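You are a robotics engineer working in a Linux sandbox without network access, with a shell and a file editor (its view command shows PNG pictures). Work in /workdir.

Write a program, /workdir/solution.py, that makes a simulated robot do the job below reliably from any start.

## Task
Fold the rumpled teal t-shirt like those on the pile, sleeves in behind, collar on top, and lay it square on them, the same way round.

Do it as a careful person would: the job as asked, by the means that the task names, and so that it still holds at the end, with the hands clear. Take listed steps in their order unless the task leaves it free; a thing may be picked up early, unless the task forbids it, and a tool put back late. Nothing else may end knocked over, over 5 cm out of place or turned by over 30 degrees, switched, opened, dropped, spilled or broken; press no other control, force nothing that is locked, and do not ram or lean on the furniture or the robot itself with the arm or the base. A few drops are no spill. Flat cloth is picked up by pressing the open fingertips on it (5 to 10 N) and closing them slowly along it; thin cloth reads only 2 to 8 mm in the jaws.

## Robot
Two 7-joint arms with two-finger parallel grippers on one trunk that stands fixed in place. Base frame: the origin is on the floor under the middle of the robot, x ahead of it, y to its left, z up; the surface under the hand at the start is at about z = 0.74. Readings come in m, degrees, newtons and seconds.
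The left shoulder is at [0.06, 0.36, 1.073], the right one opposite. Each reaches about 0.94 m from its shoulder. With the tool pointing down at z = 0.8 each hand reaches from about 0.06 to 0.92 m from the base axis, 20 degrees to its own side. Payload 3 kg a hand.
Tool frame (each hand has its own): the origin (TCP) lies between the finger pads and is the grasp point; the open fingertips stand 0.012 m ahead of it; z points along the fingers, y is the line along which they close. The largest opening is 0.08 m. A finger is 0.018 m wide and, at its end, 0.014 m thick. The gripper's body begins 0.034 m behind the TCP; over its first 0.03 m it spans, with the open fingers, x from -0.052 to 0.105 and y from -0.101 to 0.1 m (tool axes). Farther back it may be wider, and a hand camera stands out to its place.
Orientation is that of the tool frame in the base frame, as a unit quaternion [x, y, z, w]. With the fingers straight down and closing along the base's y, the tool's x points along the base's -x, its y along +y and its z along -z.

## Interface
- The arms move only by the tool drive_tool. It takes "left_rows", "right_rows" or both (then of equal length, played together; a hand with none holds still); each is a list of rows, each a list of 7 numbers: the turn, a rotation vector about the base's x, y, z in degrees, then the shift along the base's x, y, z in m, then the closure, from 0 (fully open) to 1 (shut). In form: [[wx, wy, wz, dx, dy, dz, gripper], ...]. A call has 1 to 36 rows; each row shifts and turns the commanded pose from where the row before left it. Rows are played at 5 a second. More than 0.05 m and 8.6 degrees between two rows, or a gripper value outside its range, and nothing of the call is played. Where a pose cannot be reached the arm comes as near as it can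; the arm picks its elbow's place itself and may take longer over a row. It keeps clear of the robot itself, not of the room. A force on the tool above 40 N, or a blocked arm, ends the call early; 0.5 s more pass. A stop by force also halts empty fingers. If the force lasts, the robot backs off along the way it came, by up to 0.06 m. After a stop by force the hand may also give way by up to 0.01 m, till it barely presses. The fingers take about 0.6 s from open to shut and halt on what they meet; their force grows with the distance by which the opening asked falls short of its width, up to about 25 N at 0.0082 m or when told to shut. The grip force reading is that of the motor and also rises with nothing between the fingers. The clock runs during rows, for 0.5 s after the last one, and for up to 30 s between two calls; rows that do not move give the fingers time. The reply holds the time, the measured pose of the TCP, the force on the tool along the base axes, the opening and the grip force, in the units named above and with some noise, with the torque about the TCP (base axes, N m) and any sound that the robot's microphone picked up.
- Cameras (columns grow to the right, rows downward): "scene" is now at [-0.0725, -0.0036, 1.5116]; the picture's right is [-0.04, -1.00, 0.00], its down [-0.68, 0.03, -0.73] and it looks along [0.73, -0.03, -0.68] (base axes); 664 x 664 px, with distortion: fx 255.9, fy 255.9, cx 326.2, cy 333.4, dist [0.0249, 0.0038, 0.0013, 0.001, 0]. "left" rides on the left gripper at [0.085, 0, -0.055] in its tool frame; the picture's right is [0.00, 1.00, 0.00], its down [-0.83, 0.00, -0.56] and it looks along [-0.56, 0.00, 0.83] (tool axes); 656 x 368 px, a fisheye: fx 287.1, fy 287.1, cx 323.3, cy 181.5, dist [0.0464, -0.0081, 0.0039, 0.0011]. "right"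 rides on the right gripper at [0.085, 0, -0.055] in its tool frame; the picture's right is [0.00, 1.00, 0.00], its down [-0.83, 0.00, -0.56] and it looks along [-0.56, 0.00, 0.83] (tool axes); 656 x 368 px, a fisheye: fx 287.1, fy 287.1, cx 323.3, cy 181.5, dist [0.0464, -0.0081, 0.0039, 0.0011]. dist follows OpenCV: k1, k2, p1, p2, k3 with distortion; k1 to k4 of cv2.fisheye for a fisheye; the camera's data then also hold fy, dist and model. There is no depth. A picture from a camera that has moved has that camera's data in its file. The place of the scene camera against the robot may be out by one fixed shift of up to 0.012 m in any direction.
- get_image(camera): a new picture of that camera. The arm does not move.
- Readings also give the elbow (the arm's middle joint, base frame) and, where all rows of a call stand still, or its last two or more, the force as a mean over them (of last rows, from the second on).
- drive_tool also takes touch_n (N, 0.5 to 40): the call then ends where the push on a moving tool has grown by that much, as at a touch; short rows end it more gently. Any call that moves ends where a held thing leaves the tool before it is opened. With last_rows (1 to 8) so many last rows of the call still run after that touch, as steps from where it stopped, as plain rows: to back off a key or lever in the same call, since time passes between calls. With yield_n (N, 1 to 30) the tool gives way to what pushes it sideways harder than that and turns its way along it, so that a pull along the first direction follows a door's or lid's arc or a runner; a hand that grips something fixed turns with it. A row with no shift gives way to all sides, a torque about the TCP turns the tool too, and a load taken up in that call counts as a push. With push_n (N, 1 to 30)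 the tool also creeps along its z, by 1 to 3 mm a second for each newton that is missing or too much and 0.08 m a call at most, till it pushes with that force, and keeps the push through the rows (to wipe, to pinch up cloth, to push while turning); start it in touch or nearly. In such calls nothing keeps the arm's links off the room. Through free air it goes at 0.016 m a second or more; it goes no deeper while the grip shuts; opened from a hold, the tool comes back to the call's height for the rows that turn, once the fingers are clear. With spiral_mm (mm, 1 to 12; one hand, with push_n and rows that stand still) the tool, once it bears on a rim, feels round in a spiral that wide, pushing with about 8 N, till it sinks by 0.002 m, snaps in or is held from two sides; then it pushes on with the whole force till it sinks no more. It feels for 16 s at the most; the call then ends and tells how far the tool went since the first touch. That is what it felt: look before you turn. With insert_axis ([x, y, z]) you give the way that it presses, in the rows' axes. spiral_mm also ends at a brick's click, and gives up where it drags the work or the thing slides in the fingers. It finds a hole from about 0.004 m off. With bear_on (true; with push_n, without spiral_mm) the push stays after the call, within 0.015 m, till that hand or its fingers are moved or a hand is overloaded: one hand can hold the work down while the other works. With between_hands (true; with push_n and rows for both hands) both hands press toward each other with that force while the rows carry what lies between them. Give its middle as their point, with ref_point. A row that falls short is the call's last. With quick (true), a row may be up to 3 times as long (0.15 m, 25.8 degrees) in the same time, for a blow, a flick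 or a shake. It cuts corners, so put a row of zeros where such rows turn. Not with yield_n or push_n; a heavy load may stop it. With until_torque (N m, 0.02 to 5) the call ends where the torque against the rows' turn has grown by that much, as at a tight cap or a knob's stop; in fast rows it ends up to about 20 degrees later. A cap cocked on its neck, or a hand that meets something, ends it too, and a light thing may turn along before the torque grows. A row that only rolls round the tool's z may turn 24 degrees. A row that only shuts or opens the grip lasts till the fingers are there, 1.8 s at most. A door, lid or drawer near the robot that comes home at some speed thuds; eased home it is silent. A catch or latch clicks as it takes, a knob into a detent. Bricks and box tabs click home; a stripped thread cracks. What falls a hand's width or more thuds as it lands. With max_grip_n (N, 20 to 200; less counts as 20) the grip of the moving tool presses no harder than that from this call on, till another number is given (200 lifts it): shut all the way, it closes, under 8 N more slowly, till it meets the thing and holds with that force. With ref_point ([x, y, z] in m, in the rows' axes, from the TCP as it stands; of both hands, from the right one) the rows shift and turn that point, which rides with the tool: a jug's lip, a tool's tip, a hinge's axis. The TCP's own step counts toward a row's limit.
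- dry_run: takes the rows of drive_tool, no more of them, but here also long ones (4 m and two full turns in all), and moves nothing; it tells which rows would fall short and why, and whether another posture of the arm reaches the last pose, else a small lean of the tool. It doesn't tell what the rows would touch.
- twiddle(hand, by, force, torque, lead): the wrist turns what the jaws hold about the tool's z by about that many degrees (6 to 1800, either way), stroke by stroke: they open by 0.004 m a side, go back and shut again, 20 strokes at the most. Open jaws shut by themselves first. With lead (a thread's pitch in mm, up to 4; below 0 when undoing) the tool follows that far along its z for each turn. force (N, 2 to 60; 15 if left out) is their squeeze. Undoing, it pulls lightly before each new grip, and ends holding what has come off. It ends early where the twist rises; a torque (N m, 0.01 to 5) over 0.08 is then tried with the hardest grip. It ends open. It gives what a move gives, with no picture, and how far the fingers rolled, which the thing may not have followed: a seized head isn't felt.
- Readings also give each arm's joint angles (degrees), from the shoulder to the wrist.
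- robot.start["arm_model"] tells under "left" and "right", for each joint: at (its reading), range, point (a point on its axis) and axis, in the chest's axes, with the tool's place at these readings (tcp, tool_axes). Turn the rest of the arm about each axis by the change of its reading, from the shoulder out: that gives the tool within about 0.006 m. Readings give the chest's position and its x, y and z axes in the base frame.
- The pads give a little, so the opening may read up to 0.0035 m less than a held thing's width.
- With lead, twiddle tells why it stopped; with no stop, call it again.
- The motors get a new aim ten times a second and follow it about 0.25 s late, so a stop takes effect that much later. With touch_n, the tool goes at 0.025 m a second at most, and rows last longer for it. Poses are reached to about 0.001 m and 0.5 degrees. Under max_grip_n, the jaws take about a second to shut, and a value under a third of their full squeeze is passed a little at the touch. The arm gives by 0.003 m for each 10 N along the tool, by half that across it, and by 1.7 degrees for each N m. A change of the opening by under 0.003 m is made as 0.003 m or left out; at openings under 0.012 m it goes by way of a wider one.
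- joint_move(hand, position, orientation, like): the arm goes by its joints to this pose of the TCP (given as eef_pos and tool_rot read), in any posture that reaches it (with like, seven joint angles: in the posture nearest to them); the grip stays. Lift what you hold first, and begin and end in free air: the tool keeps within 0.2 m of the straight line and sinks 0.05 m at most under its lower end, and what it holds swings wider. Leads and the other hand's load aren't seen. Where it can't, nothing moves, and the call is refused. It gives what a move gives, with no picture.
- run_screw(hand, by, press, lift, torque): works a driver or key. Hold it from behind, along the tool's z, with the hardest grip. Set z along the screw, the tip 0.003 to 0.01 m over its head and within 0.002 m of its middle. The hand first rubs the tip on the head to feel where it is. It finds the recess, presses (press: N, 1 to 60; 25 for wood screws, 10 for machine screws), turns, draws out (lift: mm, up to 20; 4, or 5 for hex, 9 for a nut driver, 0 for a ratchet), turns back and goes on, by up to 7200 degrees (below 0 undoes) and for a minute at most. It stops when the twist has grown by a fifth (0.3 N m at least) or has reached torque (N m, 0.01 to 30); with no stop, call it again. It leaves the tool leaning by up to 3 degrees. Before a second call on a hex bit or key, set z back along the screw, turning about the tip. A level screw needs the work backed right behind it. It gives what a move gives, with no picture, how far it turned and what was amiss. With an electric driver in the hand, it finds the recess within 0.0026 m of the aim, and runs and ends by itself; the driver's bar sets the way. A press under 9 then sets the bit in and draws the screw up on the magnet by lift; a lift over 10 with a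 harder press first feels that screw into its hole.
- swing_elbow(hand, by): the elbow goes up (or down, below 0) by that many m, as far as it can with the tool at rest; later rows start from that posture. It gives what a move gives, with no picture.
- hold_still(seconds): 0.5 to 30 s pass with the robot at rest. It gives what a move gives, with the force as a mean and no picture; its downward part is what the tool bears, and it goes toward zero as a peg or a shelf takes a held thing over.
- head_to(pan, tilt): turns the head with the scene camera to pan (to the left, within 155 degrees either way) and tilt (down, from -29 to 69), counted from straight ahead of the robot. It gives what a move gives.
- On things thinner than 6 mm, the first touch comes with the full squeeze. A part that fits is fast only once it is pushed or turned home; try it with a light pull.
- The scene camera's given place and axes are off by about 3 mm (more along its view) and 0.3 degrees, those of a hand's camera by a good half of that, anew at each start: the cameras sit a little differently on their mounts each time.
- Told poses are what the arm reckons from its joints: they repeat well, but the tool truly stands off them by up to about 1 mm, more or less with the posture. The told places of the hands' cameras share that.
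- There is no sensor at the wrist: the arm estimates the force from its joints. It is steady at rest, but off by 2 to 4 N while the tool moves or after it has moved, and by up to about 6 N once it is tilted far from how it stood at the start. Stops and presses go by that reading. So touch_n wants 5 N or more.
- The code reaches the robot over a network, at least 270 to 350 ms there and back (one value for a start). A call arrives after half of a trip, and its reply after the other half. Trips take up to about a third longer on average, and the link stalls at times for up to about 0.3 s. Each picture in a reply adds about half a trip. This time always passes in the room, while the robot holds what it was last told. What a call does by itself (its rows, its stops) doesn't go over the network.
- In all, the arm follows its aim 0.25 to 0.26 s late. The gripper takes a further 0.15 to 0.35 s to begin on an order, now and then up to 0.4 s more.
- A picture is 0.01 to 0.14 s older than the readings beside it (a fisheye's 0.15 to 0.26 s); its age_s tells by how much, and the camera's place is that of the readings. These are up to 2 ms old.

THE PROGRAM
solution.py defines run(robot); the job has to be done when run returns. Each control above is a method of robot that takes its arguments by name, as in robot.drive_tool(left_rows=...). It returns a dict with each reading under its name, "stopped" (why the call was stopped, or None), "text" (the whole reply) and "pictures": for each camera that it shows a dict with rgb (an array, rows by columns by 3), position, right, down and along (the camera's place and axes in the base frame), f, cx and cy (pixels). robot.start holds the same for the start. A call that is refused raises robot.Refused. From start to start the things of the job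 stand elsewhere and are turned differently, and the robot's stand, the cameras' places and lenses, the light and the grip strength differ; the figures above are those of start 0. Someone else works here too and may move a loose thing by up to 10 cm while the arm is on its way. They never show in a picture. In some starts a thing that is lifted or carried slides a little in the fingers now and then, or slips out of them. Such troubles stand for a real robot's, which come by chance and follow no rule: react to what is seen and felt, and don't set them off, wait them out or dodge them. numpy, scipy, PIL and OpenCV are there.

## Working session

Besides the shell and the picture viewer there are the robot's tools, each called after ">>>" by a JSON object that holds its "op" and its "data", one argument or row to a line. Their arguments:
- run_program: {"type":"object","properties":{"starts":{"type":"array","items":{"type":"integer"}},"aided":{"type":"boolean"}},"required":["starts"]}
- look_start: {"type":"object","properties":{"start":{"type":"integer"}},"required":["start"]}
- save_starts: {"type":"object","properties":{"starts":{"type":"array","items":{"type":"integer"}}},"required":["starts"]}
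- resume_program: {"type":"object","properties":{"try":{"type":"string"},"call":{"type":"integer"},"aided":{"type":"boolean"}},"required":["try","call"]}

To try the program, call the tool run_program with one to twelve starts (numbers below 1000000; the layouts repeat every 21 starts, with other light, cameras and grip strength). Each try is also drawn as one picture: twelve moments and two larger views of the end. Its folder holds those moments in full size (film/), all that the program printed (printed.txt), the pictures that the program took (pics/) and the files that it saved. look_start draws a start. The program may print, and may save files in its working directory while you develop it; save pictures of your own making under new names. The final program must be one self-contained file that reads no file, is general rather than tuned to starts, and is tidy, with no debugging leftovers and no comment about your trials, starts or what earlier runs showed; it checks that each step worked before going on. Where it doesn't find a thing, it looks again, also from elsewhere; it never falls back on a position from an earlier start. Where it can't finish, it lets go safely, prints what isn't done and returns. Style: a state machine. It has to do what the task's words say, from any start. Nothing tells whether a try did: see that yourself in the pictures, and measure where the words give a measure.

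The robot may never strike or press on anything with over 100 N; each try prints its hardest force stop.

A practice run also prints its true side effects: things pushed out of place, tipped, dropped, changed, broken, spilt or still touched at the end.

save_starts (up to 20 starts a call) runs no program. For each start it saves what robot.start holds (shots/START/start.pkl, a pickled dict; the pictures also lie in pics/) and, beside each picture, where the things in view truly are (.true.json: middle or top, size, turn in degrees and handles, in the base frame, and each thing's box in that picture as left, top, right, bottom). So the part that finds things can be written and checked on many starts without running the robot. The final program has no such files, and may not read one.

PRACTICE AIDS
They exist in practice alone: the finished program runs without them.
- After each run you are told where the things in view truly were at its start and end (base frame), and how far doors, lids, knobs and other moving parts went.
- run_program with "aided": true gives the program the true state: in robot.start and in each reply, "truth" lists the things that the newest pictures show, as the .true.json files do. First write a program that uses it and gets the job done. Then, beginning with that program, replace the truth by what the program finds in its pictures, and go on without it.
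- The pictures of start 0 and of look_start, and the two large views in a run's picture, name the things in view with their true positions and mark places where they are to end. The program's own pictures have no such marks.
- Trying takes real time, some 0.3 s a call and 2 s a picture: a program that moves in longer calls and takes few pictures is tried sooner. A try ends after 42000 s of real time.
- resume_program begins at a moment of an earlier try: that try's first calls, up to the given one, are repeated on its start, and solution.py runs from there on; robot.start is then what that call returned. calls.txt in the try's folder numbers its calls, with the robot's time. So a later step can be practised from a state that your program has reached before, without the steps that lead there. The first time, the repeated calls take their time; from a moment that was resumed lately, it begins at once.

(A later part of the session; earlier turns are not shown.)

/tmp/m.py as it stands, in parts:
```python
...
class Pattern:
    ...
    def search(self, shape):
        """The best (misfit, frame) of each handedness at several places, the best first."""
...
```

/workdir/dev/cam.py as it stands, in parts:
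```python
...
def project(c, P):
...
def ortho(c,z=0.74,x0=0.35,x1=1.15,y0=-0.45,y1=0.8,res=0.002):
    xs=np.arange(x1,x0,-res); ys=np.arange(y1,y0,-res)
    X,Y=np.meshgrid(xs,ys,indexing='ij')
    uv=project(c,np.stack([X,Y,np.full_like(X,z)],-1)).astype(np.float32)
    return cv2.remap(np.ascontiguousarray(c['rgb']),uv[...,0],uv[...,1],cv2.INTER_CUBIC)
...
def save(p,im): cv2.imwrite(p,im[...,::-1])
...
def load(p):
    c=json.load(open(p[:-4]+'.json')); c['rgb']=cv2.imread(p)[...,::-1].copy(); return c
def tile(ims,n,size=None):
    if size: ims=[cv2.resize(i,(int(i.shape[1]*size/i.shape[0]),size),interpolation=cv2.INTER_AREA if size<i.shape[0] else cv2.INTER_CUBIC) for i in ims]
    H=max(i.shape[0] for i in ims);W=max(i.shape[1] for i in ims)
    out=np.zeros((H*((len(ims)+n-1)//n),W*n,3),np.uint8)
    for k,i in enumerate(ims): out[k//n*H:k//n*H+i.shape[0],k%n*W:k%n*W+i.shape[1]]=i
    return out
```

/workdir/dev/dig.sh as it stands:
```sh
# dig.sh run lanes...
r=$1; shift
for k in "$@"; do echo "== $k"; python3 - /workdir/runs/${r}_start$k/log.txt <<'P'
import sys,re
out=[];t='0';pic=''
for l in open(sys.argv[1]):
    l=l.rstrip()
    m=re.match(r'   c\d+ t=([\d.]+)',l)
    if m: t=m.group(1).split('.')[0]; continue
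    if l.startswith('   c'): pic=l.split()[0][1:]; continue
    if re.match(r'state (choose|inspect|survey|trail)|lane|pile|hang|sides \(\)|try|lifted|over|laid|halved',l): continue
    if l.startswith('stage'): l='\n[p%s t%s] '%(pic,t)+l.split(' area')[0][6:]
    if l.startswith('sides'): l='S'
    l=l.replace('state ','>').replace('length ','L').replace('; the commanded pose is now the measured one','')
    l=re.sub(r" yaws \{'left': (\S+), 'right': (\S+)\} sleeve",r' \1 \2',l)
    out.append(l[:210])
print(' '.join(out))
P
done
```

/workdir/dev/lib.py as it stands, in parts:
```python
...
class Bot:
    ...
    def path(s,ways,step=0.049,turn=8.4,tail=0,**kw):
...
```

View /workdir/dev/o.png

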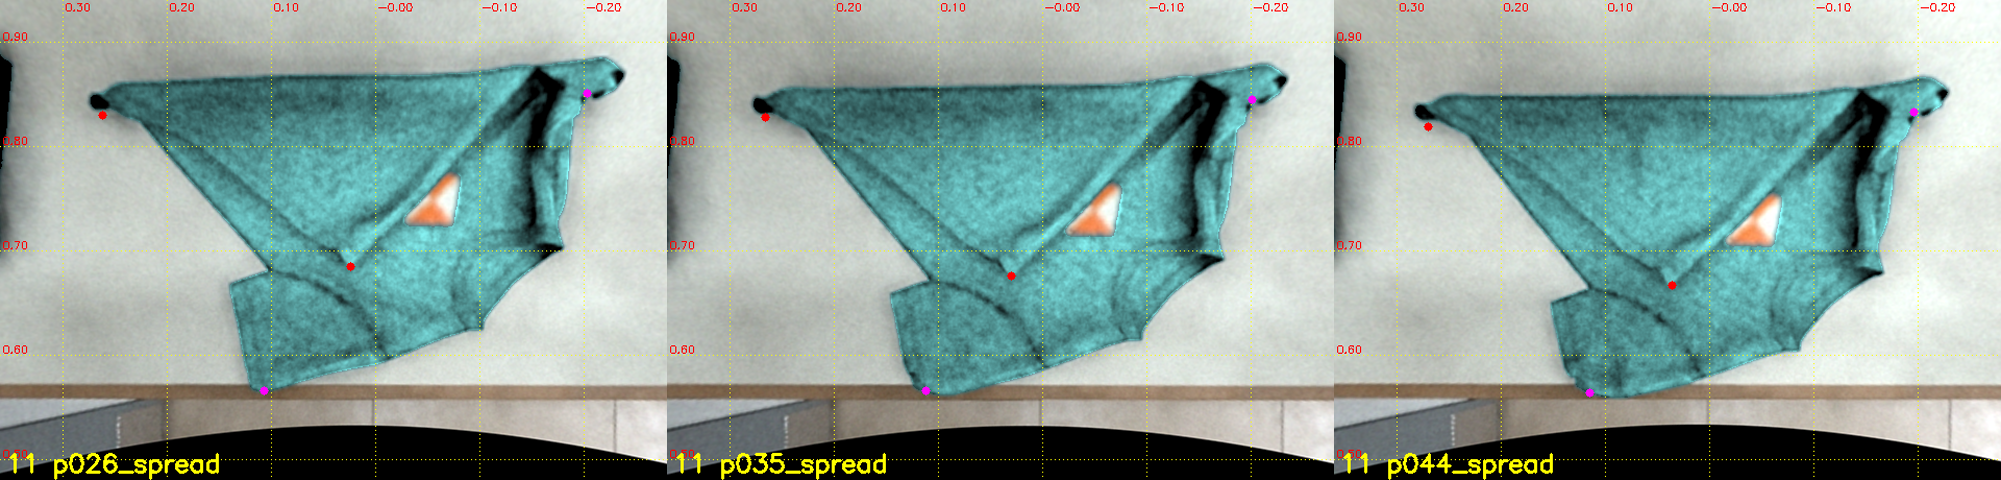

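```bash
cd /workdir; for r in 017 018 019 020 021 022 023; do for f in runs/${r}_start*/log.txt; do [ -f $f ] && awk -v f=$f '/^state/{s=$2} /^interrupted/{print f, s, substr($0,13,70)}' $f; done; done | sed 's#runs/##; s#/log.txt##' | grep -v return_pile | cut -c1-130; cd dev; sh dig.sh 023 0 1 2 3 4 5 6 7 8 9 10 | cut -c1-250 | grep -v "^mat"
```

```text
018_start11 lay_on_pile the fingers missed the cloth
018_start11 lay_on_pile the fingers missed the cloth
018_start11 lay_on_pile the fingers missed the cloth
018_start11 lay_on_pile the fingers missed the cloth
018_start2 lay_on_pile the fingers missed the cloth
018_start2 lay_on_pile the fingers missed the cloth
018_start2 lay_on_pile the fingers missed the cloth
018_start2 lay_on_pile the fingers missed the cloth
023_start11 take_side the fingers missed the cloth
023_start11 take_side the fingers missed the cloth
023_start11 take_side the fingers missed the cloth
== 0
[p7 t12] loose >take_tip L0.4167 L0.4458 >spread span 0.4458 0.5158 
[p33 t83] spread S >take_side >fold_far_side face up False -90 90 right 
[p46 t118] loose S >take_side >fold_far_side face up True -90 90 right 
[p59 t151] loose S >take_side >fold_far_side face up False -90 90 right 
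[p72 t184] one side S one side misfit 0.005178 crease 0.008267 -0.002219 wavy 0.005772 hem [0.151,0.435] cuff [0.246,0.103] origin [0.805,-0.25] 88.25 within True (0.65 0.38 0.05 0.29 0.04) >fold_near_side right held [0.32,0.114] flap 0.1296 left hel
[p80 t206] strip box foot [0.644,0.208] -91.21 widths [0.16,0.17] L0.4239 wavy 0.00825 skew 3.221 fill 0.9648 notch 0.01484 within True (0.43 0.34 0.52) >fold_in_half half 10 [0.706,0.193,0.755,-181.209,-10.0,0.211,0.035] [0.581,0.196,0.755,-1.209,29
[p89 t238] packet box foot [0.637,0.06] -93.34 widths [0.174,0.175] L0.2208 wavy 0.002093 skew -2.015 fill 0.9316 notch 0.008668 within True (0.1 0.62 0.12) >turn_over carry 0 [0.567,0.04,0.755,-3.338,29.932,-1.746,0.06] [0.704,0.032,0.755,176.662,-6
[p101 t271] turned box foot [0.577,-0.144] 4.175 widths [0.175,0.172] L0.2066 wavy 0.003224 skew 4.309 fill 0.933 notch 0.01147 mark [-0.011,0.008] within True (0.55 0.78 0.21 0.54 0.39) >fetch_pile push 1 10 [0.798,0.485] [0.692,0.154] 
[p112 t299] turned box foot [0.577,-0.144] 4.2 widths [0.175,0.172] L0.2068 wavy 0.003181 skew 4.292 fill 0.9331 notch 0.01149 mark [-0.011,0.008] within True (0.54 0.78 0.21 0.54 0.39) >lay_on_pile carry 0 [0.596,-0.073,0.755,-85.8,1.518,-20.677,0.0
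== 1
[p6 t11] loose >take_tip L0.4087 L0.4567 >spread span 0.4567 0.5107 
[p31 t80] spread S >take_side >fold_far_side face up False -90 90 right 
[p44 t114] loose S >take_side >fold_far_side face up True -90 90 right 
[p57 t146] loose S >take_side >fold_far_side face up False -90 90 right 
[p70 t178] one side S one side misfit 0.005339 crease 0.00351 0.002085 wavy 0.004755 hem [0.152,0.437] cuff [0.245,0.108] origin [0.774,-0.206] 90.25 within True (0.67 0.16 0.05 0.24 0.11) >fold_near_side right held [0.316,0.111] flap 0.1251 left hel
[p78 t198] strip box foot [0.627,0.246] -91.58 widths [0.165,0.176] L0.4223 wavy 0.0063 skew 0.1117 fill 0.9615 notch 0.01488 within True (0.25 0.39 0.39) >fold_in_half half 10 [0.691,0.231,0.755,-181.579,-10.0,0.276,0.035] [0.562,0.234,0.755,-1.579,
[p87 t229] packet box foot [0.617,0.061] -92.94 widths [0.184,0.176] L0.2177 wavy 0.002073 skew -2.782 fill 0.9107 notch 0.01455 within True (0.36 0.52 0.12) >turn_over carry 0 [0.542,0.041,0.755,-2.937,29.947,-1.536,0.06] [0.69,0.034,0.755,177.063,-
[p99 t262] turned box foot [0.54,-0.092] 4.407 widths [0.184,0.188] L0.2099 wavy 0.005619 skew 5.747 fill 0.8775 notch 0.01366 mark [-0.002,-0.005] within True (0.34 0.64 0.37 0.72 0.26) >fetch_pile push 1 10 [0.748,0.537] [0.665,0.208] 
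[p110 t290] turned box foot [0.54,-0.092] 4.431 widths [0.184,0.188] L0.2099 wavy 0.005761 skew 5.769 fill 0.8779 notch 0.01366 mark [-0.002,-0.005] within True (0.34 0.64 0.38 0.72 0.27) >lay_on_pile carry 0 [0.558,-0.016,0.755,-85.569,1.605,-20.711
== 2
[p7 t11] loose >take_tip L0.4268 >spread span 0.4268 0.4876 
[p25 t60] spread S >take_side >fold_far_side face up False -90 90 right 
[p38 t92] loose S >take_side >fold_far_side face up True -90 90 right 
[p51 t124] loose S >take_side >fold_far_side face up False -90 90 right 
[p64 t156] one side S one side misfit 0.004162 crease 0.002056 0.003474 wavy 0.00565 hem [0.137,0.44] cuff [0.247,0.106] origin [0.775,-0.243] 90.25 within True (0.52 0.09 0.08 0.28 0.21) >fold_near_side right held [0.318,0.105] flap 0.126 left held 
[p72 t176] strip box foot [0.626,0.201] -90.85 widths [0.165,0.176] L0.4331 wavy 0.004351 skew 3.484 fill 0.9704 notch 0.0151 within True (0.29 0.03 0.27) >fold_in_half half 10 [0.69,0.179,0.755,-180.854,-10.0,0.149,0.05] [0.561,0.181,0.755,-0.854,29
[p82 t208] packet box foot [0.625,0.061] -90.78 widths [0.189,0.172] L0.2285 wavy 0.009099 skew 0.7902 fill 0.9605 notch 0.002684 within True (0.47 0.82 0.51) >turn_over carry 0 [0.548,0.032,0.755,-0.784,29.996,-0.41,0.072] [0.701,0.03,0.755,179.216,
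[p95 t245] turned box foot [0.515,-0.151] 3.217 widths [0.183,0.187] L0.2191 wavy 0.00551 skew 2.459 fill 0.947 notch 0.01223 mark [-0.032,0.003] within True (0.3 0.35 0.37 0.31 0.14) >fetch_pile push 1 10 [0.749,0.438] [0.665,0.15] 
[p106 t273] turned box foot [0.515,-0.151] 3.183 widths [0.183,0.187] L0.2194 wavy 0.005744 skew 2.659 fill 0.9471 notch 0.01209 mark [-0.031,0.003] within True (0.27 0.33 0.38 0.33 0.13) >lay_on_pile carry 0 [0.54,-0.076,0.755,-86.817,1.141,-20.523,
== 3
[p6 t10] loose >take_tip >draw_nearer 
[p13 t25] loose >take_tip L0.4165 L0.4695 >spread span 0.4695 0.5285 
[p38 t96] spread S >take_side >fold_far_side face up False -90 90 right 
[p51 t131] loose S >take_side >fold_far_side face up True -90 90 right 
[p64 t162] loose S >take_side >fold_far_side face up False -90 90 right 
[p77 t195] one side S one side misfit 0.006468 crease 0.01119 -0.01859 wavy 0.006713 hem [0.123,0.424] cuff [0.245,0.112] origin [0.765,-0.19] 84.5 within True (0.81 0.51 0.41 0.34 0.35) >fold_near_side right held [0.317,0.141] flap 0.1265 left held 
[p85 t217] strip box foot [0.611,0.251] -87.89 widths [0.184,0.16] L0.422 wavy 0.01322 skew 8.898 fill 0.9581 notch 0.01517 within True (0.47 0.4 0.83) >fold_in_half half 10 [0.685,0.241,0.755,-177.887,-10.0,-0.369,0.035] [0.537,0.235,0.755,2.113,29.
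[p94 t249] packet box foot [0.632,0.063] -94.33 widths [0.178,0.195] L0.2119 wavy 0.008526 skew -4.047 fill 0.9195 notch 0.01184 within True (0.69 0.27 0.47) >turn_over carry 0 [0.558,0.039,0.755,-4.333,29.886,-2.264,0.072] [0.7,0.028,0.755,175.667,-
[p106 t283] turned box foot [0.525,-0.088] 3.226 widths [0.191,0.179] L0.2171 wavy 0.01225 skew 8.435 fill 0.9047 notch 0.01446 mark [0.005,0.007] within False (0.61 0.38 0.82 1.05 0.37) >fetch_pile push 1 10 [0.749,0.538] [0.665,0.208] 
[p117 t313] turned box foot [0.525,-0.087] 3.062 widths [0.191,0.179] L0.2169 wavy 0.01238 skew 8.037 fill 0.9049 notch 0.01433 mark [0.005,0.008] within False (0.62 0.4 0.83 1 0.38) >lay_on_pile carry 0 [0.551,-0.008,0.755,-86.938,1.097,-20.505,0.07
== 4
[p6 t10] loose >take_tip L0.4183 L0.4591 >spread span 0.4591 0.5291 
[p31 t78] spread S >take_side >fold_far_side face up False -90 90 right 
[p44 t110] loose S >take_side >fold_far_side face up True -90 90 right 
[p57 t144] loose S >take_side >fold_far_side face up False -90 90 right 
[p70 t176] one side S one side misfit 0.005538 crease 0.005324 -0.00763 wavy 0.008007 hem [0.15,0.437] cuff [0.241,0.103] origin [0.774,-0.202] 88 within True (0.69 0.24 0.17 0.4 0.1) >fold_near_side right held [0.312,0.117] flap 0.1212 left held [0.
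[p78 t196] strip box foot [0.618,0.248] -88.51 widths [0.173,0.169] L0.4202 wavy 0.005897 skew 6.843 fill 0.9699 notch 0.01296 within True (0.12 0.46 0.37) >fold_in_half half 10 [0.687,0.237,0.755,-178.514,-10.0,-0.259,0.035] [0.55,0.233,0.755,1.486,
[p87 t228] packet box foot [0.627,0.064] -91.46 widths [0.172,0.172] L0.2146 wavy 0.004562 skew -1.536 fill 0.9495 notch 0.01517 within True (0 0.34 0.25) >turn_over carry 0 [0.558,0.042,0.755,-1.459,29.987,-0.764,0.06] [0.694,0.038,0.755,178.541,-8.
[p99 t262] turned box foot [0.543,-0.096] 6.521 widths [0.173,0.182] L0.2181 wavy 0.008746 skew 2.982 fill 0.9142 notch 0.01175 mark [0.001,0.002] within True (0.16 0.37 0.58 0.37 0.1) >fetch_pile push 1 10 [0.751,0.537] [0.665,0.206] 
[p110 t292] turned box foot [0.543,-0.096] 6.683 widths [0.172,0.182] L0.2178 wavy 0.008724 skew 3.205 fill 0.9153 notch 0.01183 mark [0.001,0.002] within True (0.16 0.39 0.58 0.4 0.1) >lay_on_pile carry 0 [0.558,-0.026,0.755,-83.317,2.463,-21.02,0.0
== 5
[p7 t11] loose >take_tip L0.4172 L0.4638 >spread span 0.4638 0.533 
[p33 t81] spread S >take_side >fold_far_side face up False -90 90 right 
[p46 t113] loose S >take_side >fold_far_side face up True -90 90 right 
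[p59 t146] loose S >take_side >fold_far_side face up False -90 90 right 
[p72 t179] one side S one side misfit 0.003539 crease 0.006369 0.01302 wavy 0.003619 hem [0.144,0.437] cuff [0.248,0.109] origin [0.772,-0.246] 90.5 within True (0.44 0.29 0.29 0.18 0.11) >fold_near_side right held [0.323,0.103] flap 0.133 left held 
[p80 t201] strip box foot [0.627,0.198] -91.4 widths [0.166,0.175] L0.4309 wavy 0.004254 skew 0.7709 fill 0.9704 notch 0.01312 within True (0.2 0.1 0.27) >fold_in_half half 10 [0.691,0.176,0.755,-181.401,-10.0,0.245,0.05] [0.562,0.179,0.755,-1.401,29
[p89 t233] packet box foot [0.633,0.066] -93.28 widths [0.18,0.167] L0.2273 wavy 0.00677 skew -1.006 fill 0.962 notch 0.001552 within True (0.24 0.86 0.38) >turn_over carry 0 [0.56,0.046,0.755,-3.281,29.934,-1.716,0.06] [0.703,0.038,0.755,176.719,-6.
[p101 t265] turned box foot [0.545,-0.143] -0.6102 widths [0.174,0.178] L0.21 wavy 0.002738 skew 0.7856 fill 0.9198 notch 0.01574 mark [-0.021,0.006] within True (0.3 0.63 0.18 0.1 0.29) >fetch_pile push 1 10 [0.746,0.488] [0.665,0.156] 
[p112 t294] turned box foot [0.545,-0.143] -0.7667 widths [0.174,0.178] L0.2098 wavy 0.002794 skew 0.8718 fill 0.9181 notch 0.01568 mark [-0.022,0.006] within True (0.29 0.64 0.19 0.11 0.31) >lay_on_pile carry 0 [0.57,-0.074,0.755,-90.767,-0.266,-19.
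== 6
[p6 t11] loose >take_tip >draw_nearer 
[p13 t26] loose >take_tip L0.424 >spread span 0.424 0.494 
[p30 t71] spread S >take_side >fold_far_side face up False -90 90 right 
[p43 t105] loose S >take_side >fold_far_side face up True -90 90 right 
[p56 t135] loose S >take_side >fold_far_side face up False -90 90 right 
[p69 t167] one side S one side misfit 0.005369 crease 0.01581 -0.007502 wavy 0.007264 hem [0.148,0.438] cuff [0.244,0.105] origin [0.793,-0.2] 86.75 within True (0.67 0.72 0.17 0.36 0.16) >fold_near_side right held [0.323,0.129] flap 0.1319 left held
[p77 t187] strip box foot [0.642,0.245] -91.04 widths [0.167,0.179] L0.4253 wavy 0.005341 skew 4.863 fill 0.9688 notch 0.01331 within True (0.23 0.29 0.33) >fold_in_half half 10 [0.707,0.23,0.755,-181.04,-10.0,0.181,0.035] [0.577,0.233,0.755,-1.04,29
[p86 t216] packet box foot [0.642,0.064] -90.14 widths [0.177,0.172] L0.2131 wavy 0.002541 skew -0.458 fill 0.9449 notch 0.007839 within True (0.15 0.35 0.14) >turn_over carry 0 [0.571,0.034,0.755,-0.144,30.0,-0.075,0.072] [0.713,0.034,0.755,179.856,
[p98 t250] turned box foot [0.559,-0.105] 4.589 widths [0.176,0.187] L0.2223 wavy 0.006179 skew 3.585 fill 0.9181 notch 0.01828 mark [-0.01,0.002] within True (0.02 0.12 0.41 0.45 0.08) >fetch_pile push 1 10 [0.795,0.535] [0.688,0.202] 
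[p109 t278] turned box foot [0.559,-0.106] 4.639 widths [0.177,0.187] L0.2223 wavy 0.006934 skew 3.541 fill 0.9163 notch 0.01816 mark [-0.01,0.002] within True (0.04 0.12 0.46 0.44 0.1) >lay_on_pile carry 0 [0.583,-0.033,0.755,-85.361,1.683,-20.741,0
== 7
[p7 t12] loose >take_tip L0.4161 L0.4657 >spread span 0.4657 0.5357 
[p35 t81] spread S >take_side >fold_far_side face up False -90 90 right 
[p48 t114] loose S >take_side >fold_far_side face up True -90 90 right 
[p61 t145] loose S >take_side >fold_far_side face up False -90 90 right 
[p74 t177] one side S one side misfit 0.00484 crease 0.00201 -0.005848 wavy 0.006288 hem [0.147,0.435] cuff [0.244,0.11] origin [0.815,-0.243] 88.25 within True (0.61 0.09 0.13 0.31 0.03) >fold_near_side right held [0.313,0.118] flap 0.122 left held 
[p82 t197] strip box foot [0.651,0.201] -92.6 widths [0.163,0.166] L0.4249 wavy 0.005181 skew 5.991 fill 0.9661 notch 0.0139 within True (0.32 0.3 0.32) >fold_in_half half 10 [0.714,0.185,0.755,-182.604,-10.0,0.455,0.035] [0.587,0.191,0.755,-2.604,29
[p92 t230] packet box foot [0.641,0.061] -92.83 widths [0.168,0.175] L0.2214 wavy 0.003462 skew -2.828 fill 0.9391 notch 0.006487 within True (0.11 0.62 0.19) >turn_over carry 0 [0.574,0.035,0.755,-2.831,29.951,-1.481,0.072] [0.706,0.028,0.755,177.16
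[p104 t263] turned box foot [0.581,-0.145] 1.259 widths [0.171,0.179] L0.2108 wavy 0.007444 skew 3.039 fill 0.9243 notch 0.01112 mark [-0.004,0.011] within True (0.23 0.63 0.5 0.38 0.57) >fetch_pile push 1 10 [0.798,0.438] [0.706,0.15] 
[p114 t289] turned box foot [0.581,-0.144] 1.257 widths [0.171,0.18] L0.2111 wavy 0.007208 skew 2.476 fill 0.9217 notch 0.01281 mark [-0.004,0.011] within True (0.22 0.62 0.48 0.31 0.55) >lay_on_pile carry 0 [0.609,-0.076,0.755,-88.743,0.444,-20.215,
== 8
[p7 t11] loose >take_tip L0.4156 L0.46 >spread span 0.46 0.53 
[p35 t84] spread S >take_side >fold_far_side face up False -90 90 right 
[p48 t118] loose S >take_side >fold_far_side face up True -90 90 right 
[p61 t148] loose S >take_side >fold_far_side face up False -90 90 right 
[p74 t181] one side S one side misfit 0.005355 crease -0.005685 0.01002 wavy 0.004231 hem [0.124,0.438] cuff [0.246,0.114] origin [0.783,-0.233] 92.25 within True (0.67 0.26 0.22 0.21 0.13) >fold_near_side right held [0.311,0.1] flap 0.1205 left held
[p82 t202] strip box foot [0.625,0.19] -91.15 widths [0.162,0.166] L0.4286 wavy 0.005547 skew 1.39 fill 0.9681 notch 0.01288 within True (0.33 0.18 0.35) >fold_in_half half 10 [0.688,0.168,0.755,-181.145,-10.0,0.2,0.05] [0.562,0.171,0.755,-1.145,29.9
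[p92 t235] packet box foot [0.617,0.053] -92.29 widths [0.175,0.168] L0.2255 wavy 0.01611 skew -2.283 fill 0.9406 notch 0.0007974 within True (0.11 0.77 0.9) >turn_over carry 0 [0.546,0.032,0.755,-2.285,29.968,-1.196,0.06] [0.685,0.026,0.755,177.715,
[p105 t268] turned box foot [0.544,-0.149] 3.102 widths [0.175,0.182] L0.2257 wavy 0.02274 skew 3.583 fill 0.8277 notch 0.03557 mark [-0.029,0.01] within False (0.14 0.01 1.52 0.45 0.49) >fetch_pile push 1 10 [0.748,0.437] [0.665,0.15] 
[p117 t296] turned box foot [0.543,-0.148] 2.851 widths [0.174,0.183] L0.2263 wavy 0.02332 skew 3.976 fill 0.8262 notch 0.03535 mark [-0.029,0.01] within False (0.11 0.01 1.55 0.5 0.49) >lay_on_pile carry 0 [0.563,-0.078,0.755,-87.149,1.019,-20.472,0
== 9
[p7 t12] loose >take_tip L0.4209 >spread span 0.4209 0.4909 
[p26 t61] spread S >take_side >fold_far_side face up False -90 90 right 
[p39 t95] loose S >take_side >fold_far_side face up True -90 90 right 
[p52 t128] loose S >take_side >fold_far_side face up False -90 90 right 
[p65 t160] one side S one side misfit 0.0061 crease 0.01344 0.0004629 wavy 0.003955 hem [0.147,0.441] cuff [0.243,0.103] origin [0.767,-0.248] 88.75 within True (0.76 0.61 0.01 0.2 0.24) >fold_near_side right held [0.323,0.116] flap 0.1309 left held 
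[p73 t182] strip box foot [0.626,0.209] -89.71 widths [0.162,0.178] L0.4241 wavy 0.00793 skew 7.11 fill 0.959 notch 0.01581 within True (0.4 0.33 0.5) >fold_in_half half 10 [0.689,0.196,0.755,-179.708,-10.0,-0.051,0.035] [0.563,0.196,0.755,0.292,29.9
[p83 t215] packet box foot [0.634,0.065] -91.28 widths [0.176,0.177] L0.213 wavy 0.003364 skew 0.7475 fill 0.9328 notch 0.008713 within True (0.13 0.28 0.19) >turn_over carry 0 [0.564,0.043,0.755,-1.28,29.99,-0.67,0.06] [0.704,0.039,0.755,178.72,-4.0
[p95 t248] turned box foot [0.542,-0.152] 10.94 widths [0.164,0.187] L0.2168 wavy 0.008667 skew 8.244 fill 0.8919 notch 0.01582 mark [-0.004,0.011] within False (0.47 0.43 0.58 1.03 0.57) >fetch_pile push 1 10 [0.749,0.437] [0.665,0.15] 
[p105 t274] turned box foot [0.541,-0.153] 10.94 widths [0.164,0.187] L0.2169 wavy 0.009421 skew 8.154 fill 0.8893 notch 0.01779 mark [-0.004,0.011] within False (0.48 0.43 0.63 1.02 0.56) >lay_on_pile carry 0 [0.553,-0.085,0.755,-79.055,4.158,-21.5,
== 10
[p7 t13] loose >take_tip L0.4135 L0.4604 >spread span 0.4604 0.5164 
[p35 t82] spread S >take_side >fold_far_side face up False -90 90 right 
[p48 t115] loose S >take_side >fold_far_side face up True -90 90 right 
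[p61 t148] loose S >take_side >fold_far_side face up False -90 90 right 
[p74 t182] one side S one side misfit 0.005773 crease 0.006497 -0.006125 wavy 0.006697 hem [0.148,0.439] cuff [0.243,0.108] origin [0.809,-0.244] 88.75 within True (0.72 0.3 0.14 0.33 0.17) >fold_near_side right held [0.315,0.121] flap 0.1239 left he
[p82 t202] strip box foot [0.641,0.204] -89.89 widths [0.158,0.178] L0.4212 wavy 0.006881 skew 5.622 fill 0.9598 notch 0.01394 within True (0.52 0.43 0.43) >fold_in_half half 10 [0.703,0.191,0.755,-179.888,-10.0,-0.02,0.035] [0.578,0.191,0.755,0.112,
[p92 t235] packet box foot [0.646,0.062] -90.22 widths [0.17,0.176] L0.2088 wavy 0.003889 skew 1.038 fill 0.9563 notch 0.004125 within True (0.11 0.18 0.22) >turn_over carry 0 [0.579,0.032,0.755,-0.224,30.0,-0.117,0.072] [0.713,0.031,0.755,179.776,-4
[p104 t268] turned box foot [0.559,-0.145] 0.7401 widths [0.173,0.172] L0.2138 wavy 0.00536 skew 2.624 fill 0.9441 notch 0.01128 mark [-0.007,0.003] within True (0.58 0.5 0.36 0.33 0.13) >fetch_pile push 1 10 [0.795,0.436] [0.704,0.15] 
[p115 t294] turned box foot [0.558,-0.145] 0.6283 widths [0.173,0.172] L0.214 wavy 0.00512 skew 2.136 fill 0.9448 notch 0.01139 mark [-0.007,0.003] within True (0.57 0.48 0.34 0.27 0.13) >lay_on_pile carry 0 [0.588,-0.076,0.755,-89.372,0.221,-20.108,
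```

```bash
cd /workdir; for k in 0 1 4 6 7 9 10 3; do f=$(ls runs/023_start$k/*check_lay_left.json | head -1); python3 - $f $k <<'E'
import json,sys
j=json.load(open(sys.argv[1]))
for o in j['truth']:
    if 'lies_open' in o: print(sys.argv[2], {k:v for k,v in o.items() if k not in ('name','box','pixel_box')})
E
grep -A8 "state check_lay" runs/023_start$k/log.txt | grep "^height" | head -1; grep "^lay\|^mark" runs/023_start$k/log.txt | tail -2 | cut -c1-200; grep "^box" runs/023_start$k/log.txt | tail -1; done
```

```text
0 {'centre': [0.701, 0.149, 0.795], 'corners': [[0.621, 0.058, 0.802], [0.8, 0.06, 0.782], [0.785, 0.253, 0.783], [0.604, 0.224, 0.799]], 'top_z': 0.818, 'own_corners': [[0.815, 0.172, 0.786], [0.812, 0.117, 0.786], [0.711, 0.2, 0.799], [0.736, 0.099, 0.798]], 'lies_open': 0.26, 'neck': [0.806, 0.168, 0.795]}
height 0.8093
mark [-0.008,0.01]
lay neat True overhang 0.00448 print [0.013,0.002] centre [0.002,-0.006] ext [-0.11,-0.097] [0.114,0.082]
box foot [0.587,0.136] 5.182 widths [0.166,0.18] length 0.2224 wavy 0.002469 skew -0.3427 fill 0.9314 notch 0.0085
1 {'centre': [0.668, 0.21, 0.796], 'corners': [[0.753, 0.107, 0.791], [0.777, 0.291, 0.806], [0.578, 0.289, 0.8], [0.579, 0.12, 0.804]], 'top_z': 0.827, 'own_corners': [[0.774, 0.26, 0.787], [0.757, 0.165, 0.785], [0.707, 0.258, 0.809], [0.718, 0.191, 0.794]], 'lies_open': 0.27, 'neck': [0.772, 0.195, 0.783]}
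height 0.8036
mark [-0.006,-0.001]
lay neat True overhang 0.01147 print [0.016,-0.004] centre [0.003,-0.001] ext [-0.11,-0.104] [0.116,0.095]
box foot [0.558,0.205] 1.467 widths [0.174,0.203] length 0.2214 wavy 0.003457 skew -0.3795 fill 0.9108 notch 0.01379
4 {'centre': [0.66, 0.212, 0.797], 'corners': [[0.566, 0.125, 0.803], [0.776, 0.132, 0.788], [0.757, 0.311, 0.788], [0.571, 0.284, 0.802]], 'top_z': 0.818, 'own_corners': [[0.749, 0.277, 0.783], [0.744, 0.17, 0.786], [0.703, 0.267, 0.81], [0.712, 0.192, 0.793]], 'lies_open': 0.27, 'neck': [0.777, 0.222, 0.783]}
height 0.8174
mark [-0.001,0.004]
lay neat True overhang 0.0003346 print [0.016,0.003] centre [-0.002,0.003] ext [-0.109,-0.086] [0.104,0.093]
box foot [0.56,0.201] 4.66 widths [0.158,0.182] length 0.2123 wavy 0.002693 skew 2.73 fill 0.9231 notch 0.0114
6 {'centre': [0.691, 0.195, 0.797], 'corners': [[0.622, 0.094, 0.802], [0.804, 0.124, 0.796], [0.788, 0.294, 0.79], [0.597, 0.26, 0.811]], 'top_z': 0.818, 'own_corners': [[0.802, 0.261, 0.791], [0.784, 0.182, 0.784], [0.725, 0.239, 0.802], [0.717, 0.144, 0.801]], 'lies_open': 0.25, 'neck': [0.794, 0.212, 0.792]}
height 0.817
mark [-0.014,0.001]
lay neat True overhang 0.0025 print [0.001,-0.008] centre [-0.006,-0.006] ext [-0.109,-0.095] [0.097,0.081]
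box foot [0.592,0.177] 8.173 widths [0.168,0.176] length 0.2045 wavy 0.005753 skew -1.507 fill 0.9194 notch 0.01531
7 {'centre': [0.695, 0.146, 0.799], 'corners': [[0.607, 0.058, 0.802], [0.804, 0.07, 0.79], [0.796, 0.237, 0.782], [0.609, 0.219, 0.807]], 'top_z': 0.822, 'own_corners': [[0.794, 0.162, 0.794], [0.781, 0.119, 0.784], [0.736, 0.197, 0.798], [0.706, 0.111, 0.801]], 'lies_open': 0.25, 'neck': [0.81, 0.159, 0.785]}
height 0.8236
mark [-0.004,0.011]
mark [-0.004,0.011]
box foot [0.581,-0.144] 1.257 widths [0.171,0.18] length 0.2111 wavy 0.007208 skew 2.476 fill 0.9217 notch 0.01281
9 {'centre': [0.655, 0.15, 0.798], 'corners': [[0.562, 0.06, 0.806], [0.751, 0.059, 0.784], [0.765, 0.238, 0.8], [0.569, 0.223, 0.799]], 'top_z': 0.823, 'own_corners': [[0.743, 0.191, 0.804], [0.727, 0.135, 0.794], [0.693, 0.194, 0.799], [0.692, 0.106, 0.797]], 'lies_open': 0.25, 'neck': [0.769, 0.149, 0.783]}
height 0.8221
mark [-0.004,0.005]
lay neat True overhang 0.001133 print [0.011,-0.003] centre [-0.005,-0.005] ext [-0.112,-0.095] [0.1,0.077]
box foot [0.558,0.143] 1.704 widths [0.154,0.169] length 0.2089 wavy 0.004248 skew 1.008 fill 0.921 notch 0.01512
10 {'centre': [0.702, 0.14, 0.796], 'corners': [[0.615, 0.049, 0.801], [0.812, 0.069, 0.794], [0.789, 0.243, 0.789], [0.614, 0.219, 0.808]], 'top_z': 0.818, 'own_corners': [[0.816, 0.173, 0.79], [0.792, 0.134, 0.79], [0.73, 0.2, 0.805], [0.731, 0.095, 0.792]], 'lies_open': 0.25, 'neck': [0.809, 0.158, 0.793]}
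height 0.8125
mark [-0.013,0.003]
lay neat True overhang 0.002347 print [0.001,-0.006] centre [-0.006,-0.007] ext [-0.11,-0.095] [0.099,0.082]
box foot [0.601,0.132] 4.674 widths [0.166,0.175] length 0.207 wavy 0.004068 skew -0.7662 fill 0.9372 notch 0.007898
3 {'centre': [0.662, 0.208, 0.797], 'corners': [[0.762, 0.111, 0.788], [0.772, 0.302, 0.764], [0.583, 0.302, 0.799], [0.57, 0.121, 0.797]], 'top_z': 0.828, 'own_corners': [[0.772, 0.302, 0.764], [0.692, 0.138, 0.803], [0.722, 0.255, 0.801], [0.685, 0.179, 0.79]], 'lies_open': 0.29, 'neck': [0.775, 0.2, 0.783]}
height 0.8118
mark [0.003,0.001]
lay neat True overhang 0.008428 print [0.024,-0.003] centre [0.001,-0.001] ext [-0.11,-0.101] [0.111,0.096]
box foot [0.553,0.205] 1.198 widths [0.173,0.2] length 0.2192 wavy 0.007212 skew 0.2582 fill 0.9163 notch 0.01067
```

```bash
cd /workdir/dev; ls ../runs/023_start7/film ../runs/023_start7/*scene.png | head -40; cat dock.py; cat sc.py | head -20
```

```text
../runs/023_start7/p043_hang_scene.png
../runs/023_start7/p045_hang_scene.png
../runs/023_start7/p056_hang_scene.png
../runs/023_start7/p058_hang_scene.png
../runs/023_start7/p069_hang_scene.png
../runs/023_start7/p071_hang_scene.png
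../runs/023_start7/p099_lifted_scene.png
../runs/023_start7/p101_over_scene.png
../runs/023_start7/p122_lifted_scene.png
../runs/023_start7/p124_over_scene.png

../runs/023_start7/film:
00_0s.png
01_26s.png
02_53s.png
03_79s.png
04_100s.png
05_122s.png
06_153s.png
07_178s.png
08_224s.png
09_267s.png
10_312s.png
11_375s.png
import sys,glob,re
from cam import *
# usage: dock.py run lanes pattern cols size [z]: contrast-stretched top views under the left camera
run=sys.argv[1]; lanes=sys.argv[2].split(','); pat=sys.argv[3]; cols=int(sys.argv[4]); size=int(sys.argv[5]); z=float(sys.argv[6]) if len(sys.argv)>6 else 0.8
ims=[]
for k in lanes:
    for f in sorted(glob.glob(f'/workdir/runs/{run}_start{k}/p[0-9]*.png')):
        n=os.path.basename(f)[:-4]
        if not re.search(pat,n): continue
        c=load(f); s=0.0006; h=c['hands'][n.split('_')[-1]]; px,py=h[0]+0.01,h[1]+0.03
        if 'turned' in n: px,py=h[0]+0.02,h[1]
        x1,y1=px+0.16,py+0.15
        im=ortho(c,z,px-0.16,x1,py-0.15,y1,s).astype(np.float32)
        r,g,b=np.moveaxis(im,-1,0); m=(r<0.7*np.minimum(g,b)-4); v=(g+b)/2; med=np.median(v[m]); t=np.clip(150+(v/med-1)*260,0,255); im[m]=np.stack([t*0.55,t,t],-1)[m]
        im=np.ascontiguousarray(np.clip(im,0,255).astype(np.uint8))
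        for o in c['truth']:
            if 'lies_open' in o:
                for key,v in o.items():
                    if isinstance(v,list) and v and isinstance(v[0],list) and len(v)==4 and 'own' in key:
                        for i,p in enumerate(v): cv2.circle(im,(int((y1-p[1])/s),int((x1-p[0])/s)),4,(255,0,0) if i<2 else (255,0,255),-1)
        cv2.putText(im,f'{k} {n}',(5,im.shape[0]-10),0,0.7,(255,255,255),2); ims.append(im)
save('/workdir/dev/o.png',tile(ims,cols,size)); print(len(ims))
import sys,glob,re
from cam import *
# sc.py run cols x0 x1 y0 y1 scale lane:call...
run=sys.argv[1]; cols=int(sys.argv[2]); x0,x1,y0,y1=map(int,sys.argv[3:7]); sc=float(sys.argv[7]); ims=[]
for a in sys.argv[8:]:
    k,n=a.split(':'); f=glob.glob(f'/workdir/runs/{run}_start{k}/p{int(n):03d}_*.png')[0]; c=load(f)
    im=np.ascontiguousarray(cv2.resize(c['rgb'][y0:y1,x0:x1],None,fx=sc,fy=sc,interpolation=cv2.INTER_CUBIC)).astype(np.float32)
    m=im[...,0]<0.6*im[...,1]; im[m]*=1.6; im=np.clip(im,0,255).astype(np.uint8)
    cv2.putText(im,a,(5,20),0,0.7,(255,0,0),2); ims.append(im)
save('o.png',tile(ims,cols))
```

```bash
cd /workdir; python3 - <<'E'
import json,glob,re
for k in (0,1,4,6,7,9,10,3,2):
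    out=[]
    for f in sorted(glob.glob(f'runs/023_start{k}/p*.json')):
        if re.search('oneside|strip|packet|turned|check_lay|return',f):
            for o in json.load(open(f))['truth']:
                if 'lies_open' in o: out.append((f.split('_')[-2][:4],o['top_z'],o['centre'][2]))
    print(k,' '.join('%s %.3f/%.3f'%o for o in out))
E
cd dev; python3 - <<'E'
from cam import *
import glob
ims=[]
for k in (0,1,4,6,7,9):
    f=glob.glob(f'/workdir/runs/023_start{k}/p*check_lay_right.png')[0]; c=load(f)
    o=[o for o in c['truth'] if 'lies_open' in o][0]
    import sys; sys.path.insert(0,'/tmp'); import m
    u,v=m.project(c,np.array(o['centre'])).astype(int)
    im=c['rgb'][max(v-95,0):v+95,max(u-95,0):u+95]
    im=np.clip(cv2.resize(im,(570,570),interpolation=cv2.INTER_CUBIC).astype(float)*1.5,0,255).astype(np.uint8)
    ims.append(np.ascontiguousarray(np.rot90(im,-1)))
save('o.png',tile(ims,3))
E
```

```text
0 ones 0.777/0.746 stri 0.782/0.749 pack 0.776/0.753 turn 0.783/0.756 turn 0.783/0.756 lay 0.818/0.795 lay 0.818/0.795 pile 0.818/0.794
1 ones 0.771/0.746 stri 0.775/0.749 pack 0.781/0.754 turn 0.794/0.758 turn 0.794/0.758 lay 0.827/0.796 lay 0.827/0.796 pile 0.826/0.796 pile 0.826/0.796 pile 0.825/0.796 pile 0.825/0.796 pile 0.825/0.796 pile 0.825/0.796
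4 ones 0.777/0.746 stri 0.775/0.749 pack 0.790/0.754 turn 0.796/0.757 turn 0.796/0.757 lay 0.818/0.797 lay 0.818/0.797 pile 0.817/0.796 pile 0.817/0.796 pile 0.817/0.796
6 ones 0.771/0.745 stri 0.773/0.748 pack 0.783/0.753 turn 0.784/0.754 turn 0.784/0.754 lay 0.818/0.797 lay 0.818/0.797 pile 0.819/0.796 pile 0.819/0.796 pile 0.819/0.796 pile 0.819/0.796 pile 0.819/0.796
7 ones 0.771/0.746 stri 0.778/0.749 pack 0.778/0.753 turn 0.795/0.757 turn 0.795/0.757 lay 0.822/0.799 lay 0.822/0.799 pile 0.821/0.799 pile 0.821/0.799 pile 0.821/0.799 pile 0.821/0.799
9 ones 0.778/0.747 stri 0.781/0.749 pack 0.782/0.755 turn 0.791/0.758 turn 0.791/0.758 lay 0.823/0.798 lay 0.823/0.798 pile 0.823/0.798
10 ones 0.777/0.747 stri 0.783/0.749 pack 0.785/0.754 turn 0.782/0.755 turn 0.782/0.755 lay 0.818/0.796 lay 0.818/0.796 pile 0.818/0.796 pile 0.818/0.796 pile 0.818/0.796
3 ones 0.779/0.747 stri 0.778/0.749 pack 0.797/0.755 turn 0.790/0.757 turn 0.790/0.757 lay 0.828/0.797 lay 0.828/0.797 pile 0.827/0.797 pile 0.827/0.797 pile 0.827/0.796 pile 0.827/0.796 pile 0.827/0.796 pile 0.827/0.796
2 ones 0.767/0.745 stri 0.772/0.748 pack 0.779/0.753 turn 0.778/0.753 turn 0.778/0.753 lay 0.820/0.795 lay 0.820/0.795 pile 0.820/0.795 pile 0.820/0.795 pile 0.820/0.795
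```

View /workdir/dev/o.png

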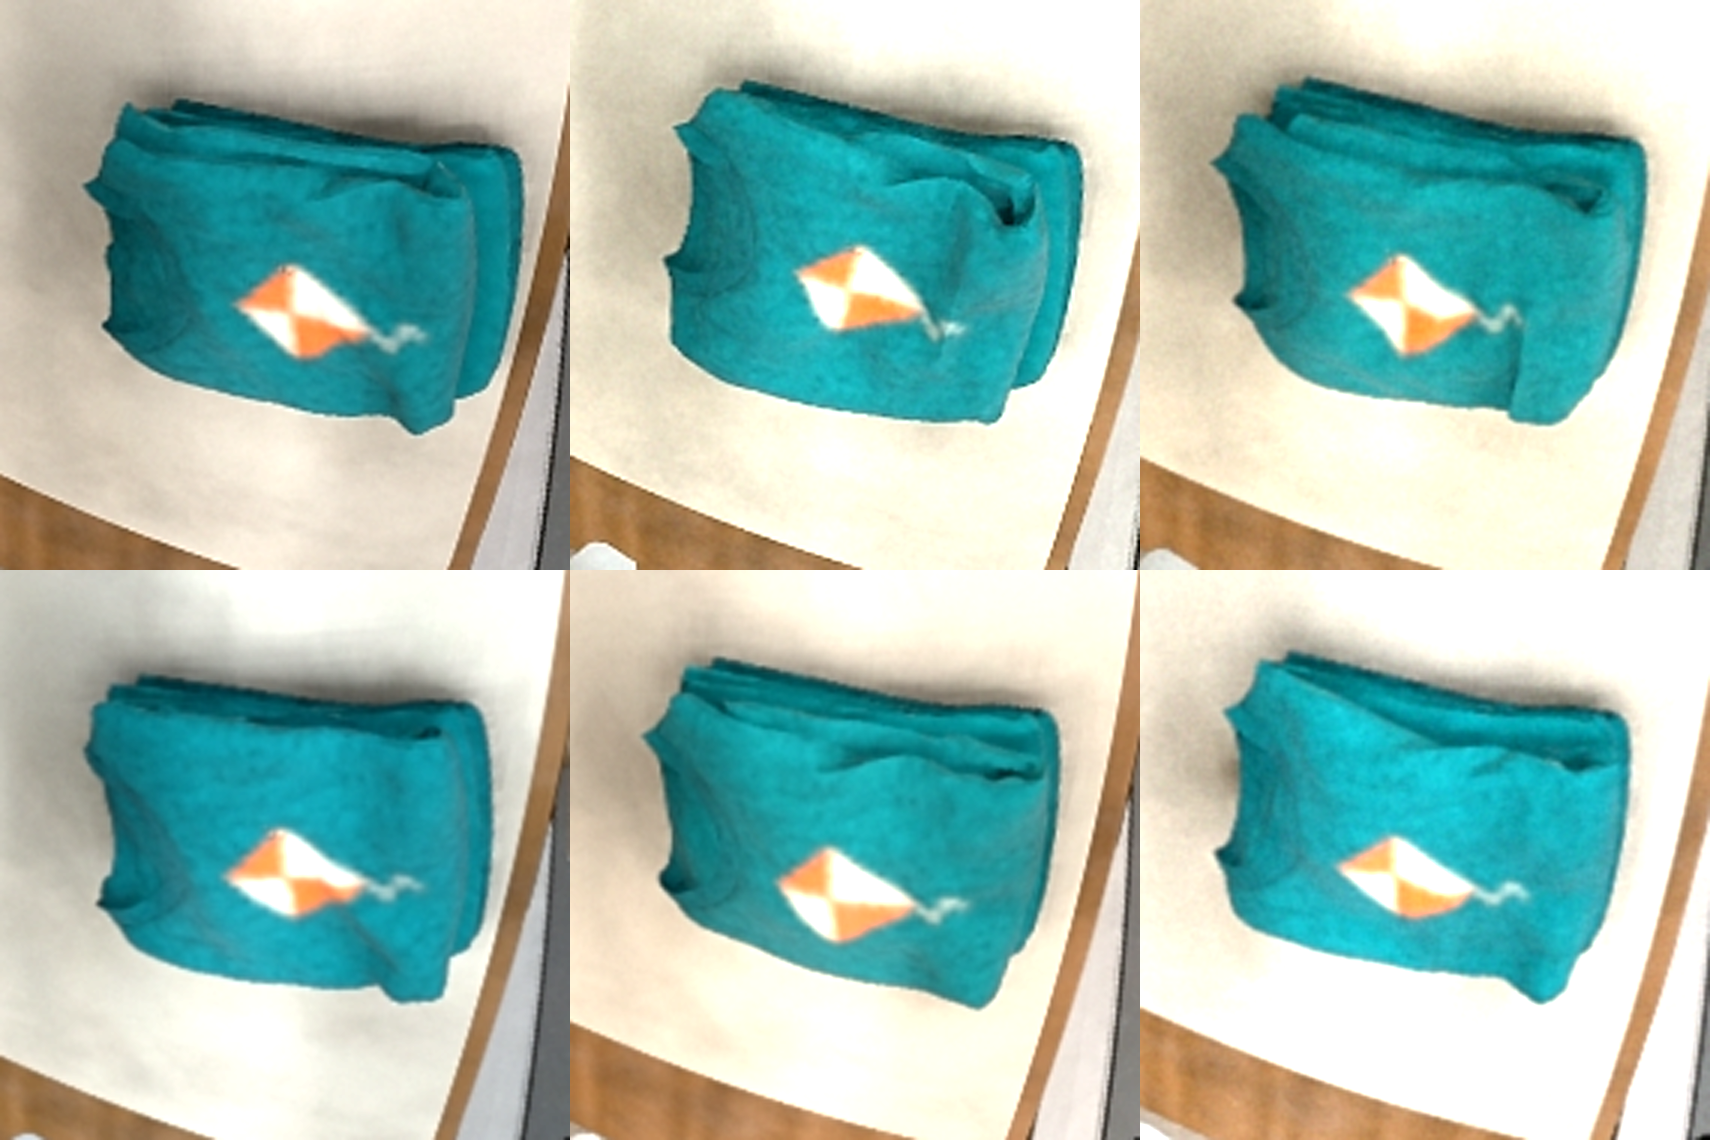

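```bash
cd /workdir/dev; cat > laid.py <<'E'
import sys,glob,re
from cam import *
# laid.py run lanes cols size [pattern]: laid shirt from above, with the pile's true outline (red) and the shirt's true points
run=sys.argv[1]; lanes=sys.argv[2].split(','); cols=int(sys.argv[3]); size=int(sys.argv[4]); pat=sys.argv[5] if len(sys.argv)>5 else 'check_lay_left'
ims=[]
for k in lanes:
    for f in sorted(glob.glob(f'/workdir/runs/{run}_start{k}/p[0-9]*.png')):
        n=os.path.basename(f)[:-4]
        if not re.search(pat,n): continue
        c=load(f); s=0.0006
        P=max((o for o in c['truth'] if 'folded' in o['name']),key=lambda o:o['centre'][2]); px,py=P['centre'][:2]
        x1,y1=px+0.15,py+0.13
        im=ortho(c,0.797,px-0.15,x1,py-0.13,y1,s).astype(np.float32)
        r,g,b=np.moveaxis(im,-1,0); m=(r<0.7*np.minimum(g,b)-4); v=(g+b)/2; med=np.median(v[m]); t=np.clip(150+(v/med-1)*300,0,255); im[m]=np.stack([t*0.55,t,t],-1)[m]
        im=np.ascontiguousarray(np.clip(im,0,255).astype(np.uint8)); px_=lambda p:(int((y1-p[1])/s),int((x1-p[0])/s))
        a=np.radians(P['yaw']+90); u=np.array([np.cos(a),np.sin(a)]); w=np.array([-u[1],u[0]])
        cv2.polylines(im,[np.array([px_(np.array([px,py])+i*0.1145*u+j*0.0945*w) for i,j in((1,1),(1,-1),(-1,-1),(-1,1))])],True,(255,0,0),1)
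        for o in c['truth']:
            if 'lies_open' in o:
                for i,p in enumerate(o['own_corners']): cv2.circle(im,px_(p),4,(255,0,0) if i<2 else (255,0,255),-1)
                for p in o['corners']+[o['neck']]: cv2.circle(im,px_(p),4,(255,255,0),-1)
                L=lambda p:np.round([(np.array(p[:2])-[px,py])@u,(np.array(p[:2])-[px,py])@w],3).tolist()
                print(k,'corners',[L(p) for p in o['corners']],'neck',L(o['neck']),'hem',[L(p) for p in o['own_corners'][:2]],'top',o['top_z'])
        cv2.putText(im,f'{k} {n[:4]}',(5,im.shape[0]-6),0,0.7,(255,0,0),2); ims.append(im)
save('/workdir/dev/o.png',tile(ims,cols,size)); print(len(ims))
E
python3 laid.py 023 0,1,4,6,7,9,10,3 4 500
```

```text
0 corners [[-0.087, -0.087], [0.092, -0.104], [0.097, 0.089], [-0.086, 0.079]] neck [0.109, 0.003] hem [[0.118, 0.006], [0.11, -0.049]] top 0.818
1 corners [[0.076, -0.107], [0.113, 0.075], [-0.086, 0.087], [-0.097, -0.081]] neck [0.101, -0.02] hem [[0.107, 0.045], [0.084, -0.049]] top 0.827
4 corners [[-0.105, -0.077], [0.105, -0.081], [0.095, 0.099], [-0.092, 0.082]] neck [0.111, 0.009] hem [[0.086, 0.066], [0.075, -0.041]] top 0.818
6 corners [[-0.102, -0.089], [0.082, -0.094], [0.099, 0.075], [-0.095, 0.079]] neck [0.089, -0.006] hem [[0.107, 0.04], [0.074, -0.034]] top 0.818
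7 corners [[-0.111, -0.08], [0.086, -0.085], [0.093, 0.082], [-0.095, 0.081]] neck [0.1, 0.003] hem [[0.084, 0.008], [0.067, -0.034]] top 0.822
9 corners [[-0.113, -0.084], [0.075, -0.098], [0.102, 0.079], [-0.095, 0.078]] neck [0.1, -0.01] hem [[0.077, 0.034], [0.057, -0.021]] top 0.823
10 corners [[-0.11, -0.086], [0.088, -0.09], [0.086, 0.085], [-0.091, 0.083]] neck [0.096, -0.002] hem [[0.104, 0.012], [0.076, -0.023]] top 0.818
3 corners [[0.095, -0.101], [0.115, 0.089], [-0.074, 0.099], [-0.096, -0.081]] neck [0.112, -0.013] hem [[0.115, 0.089], [0.026, -0.07]] top 0.828
8
```

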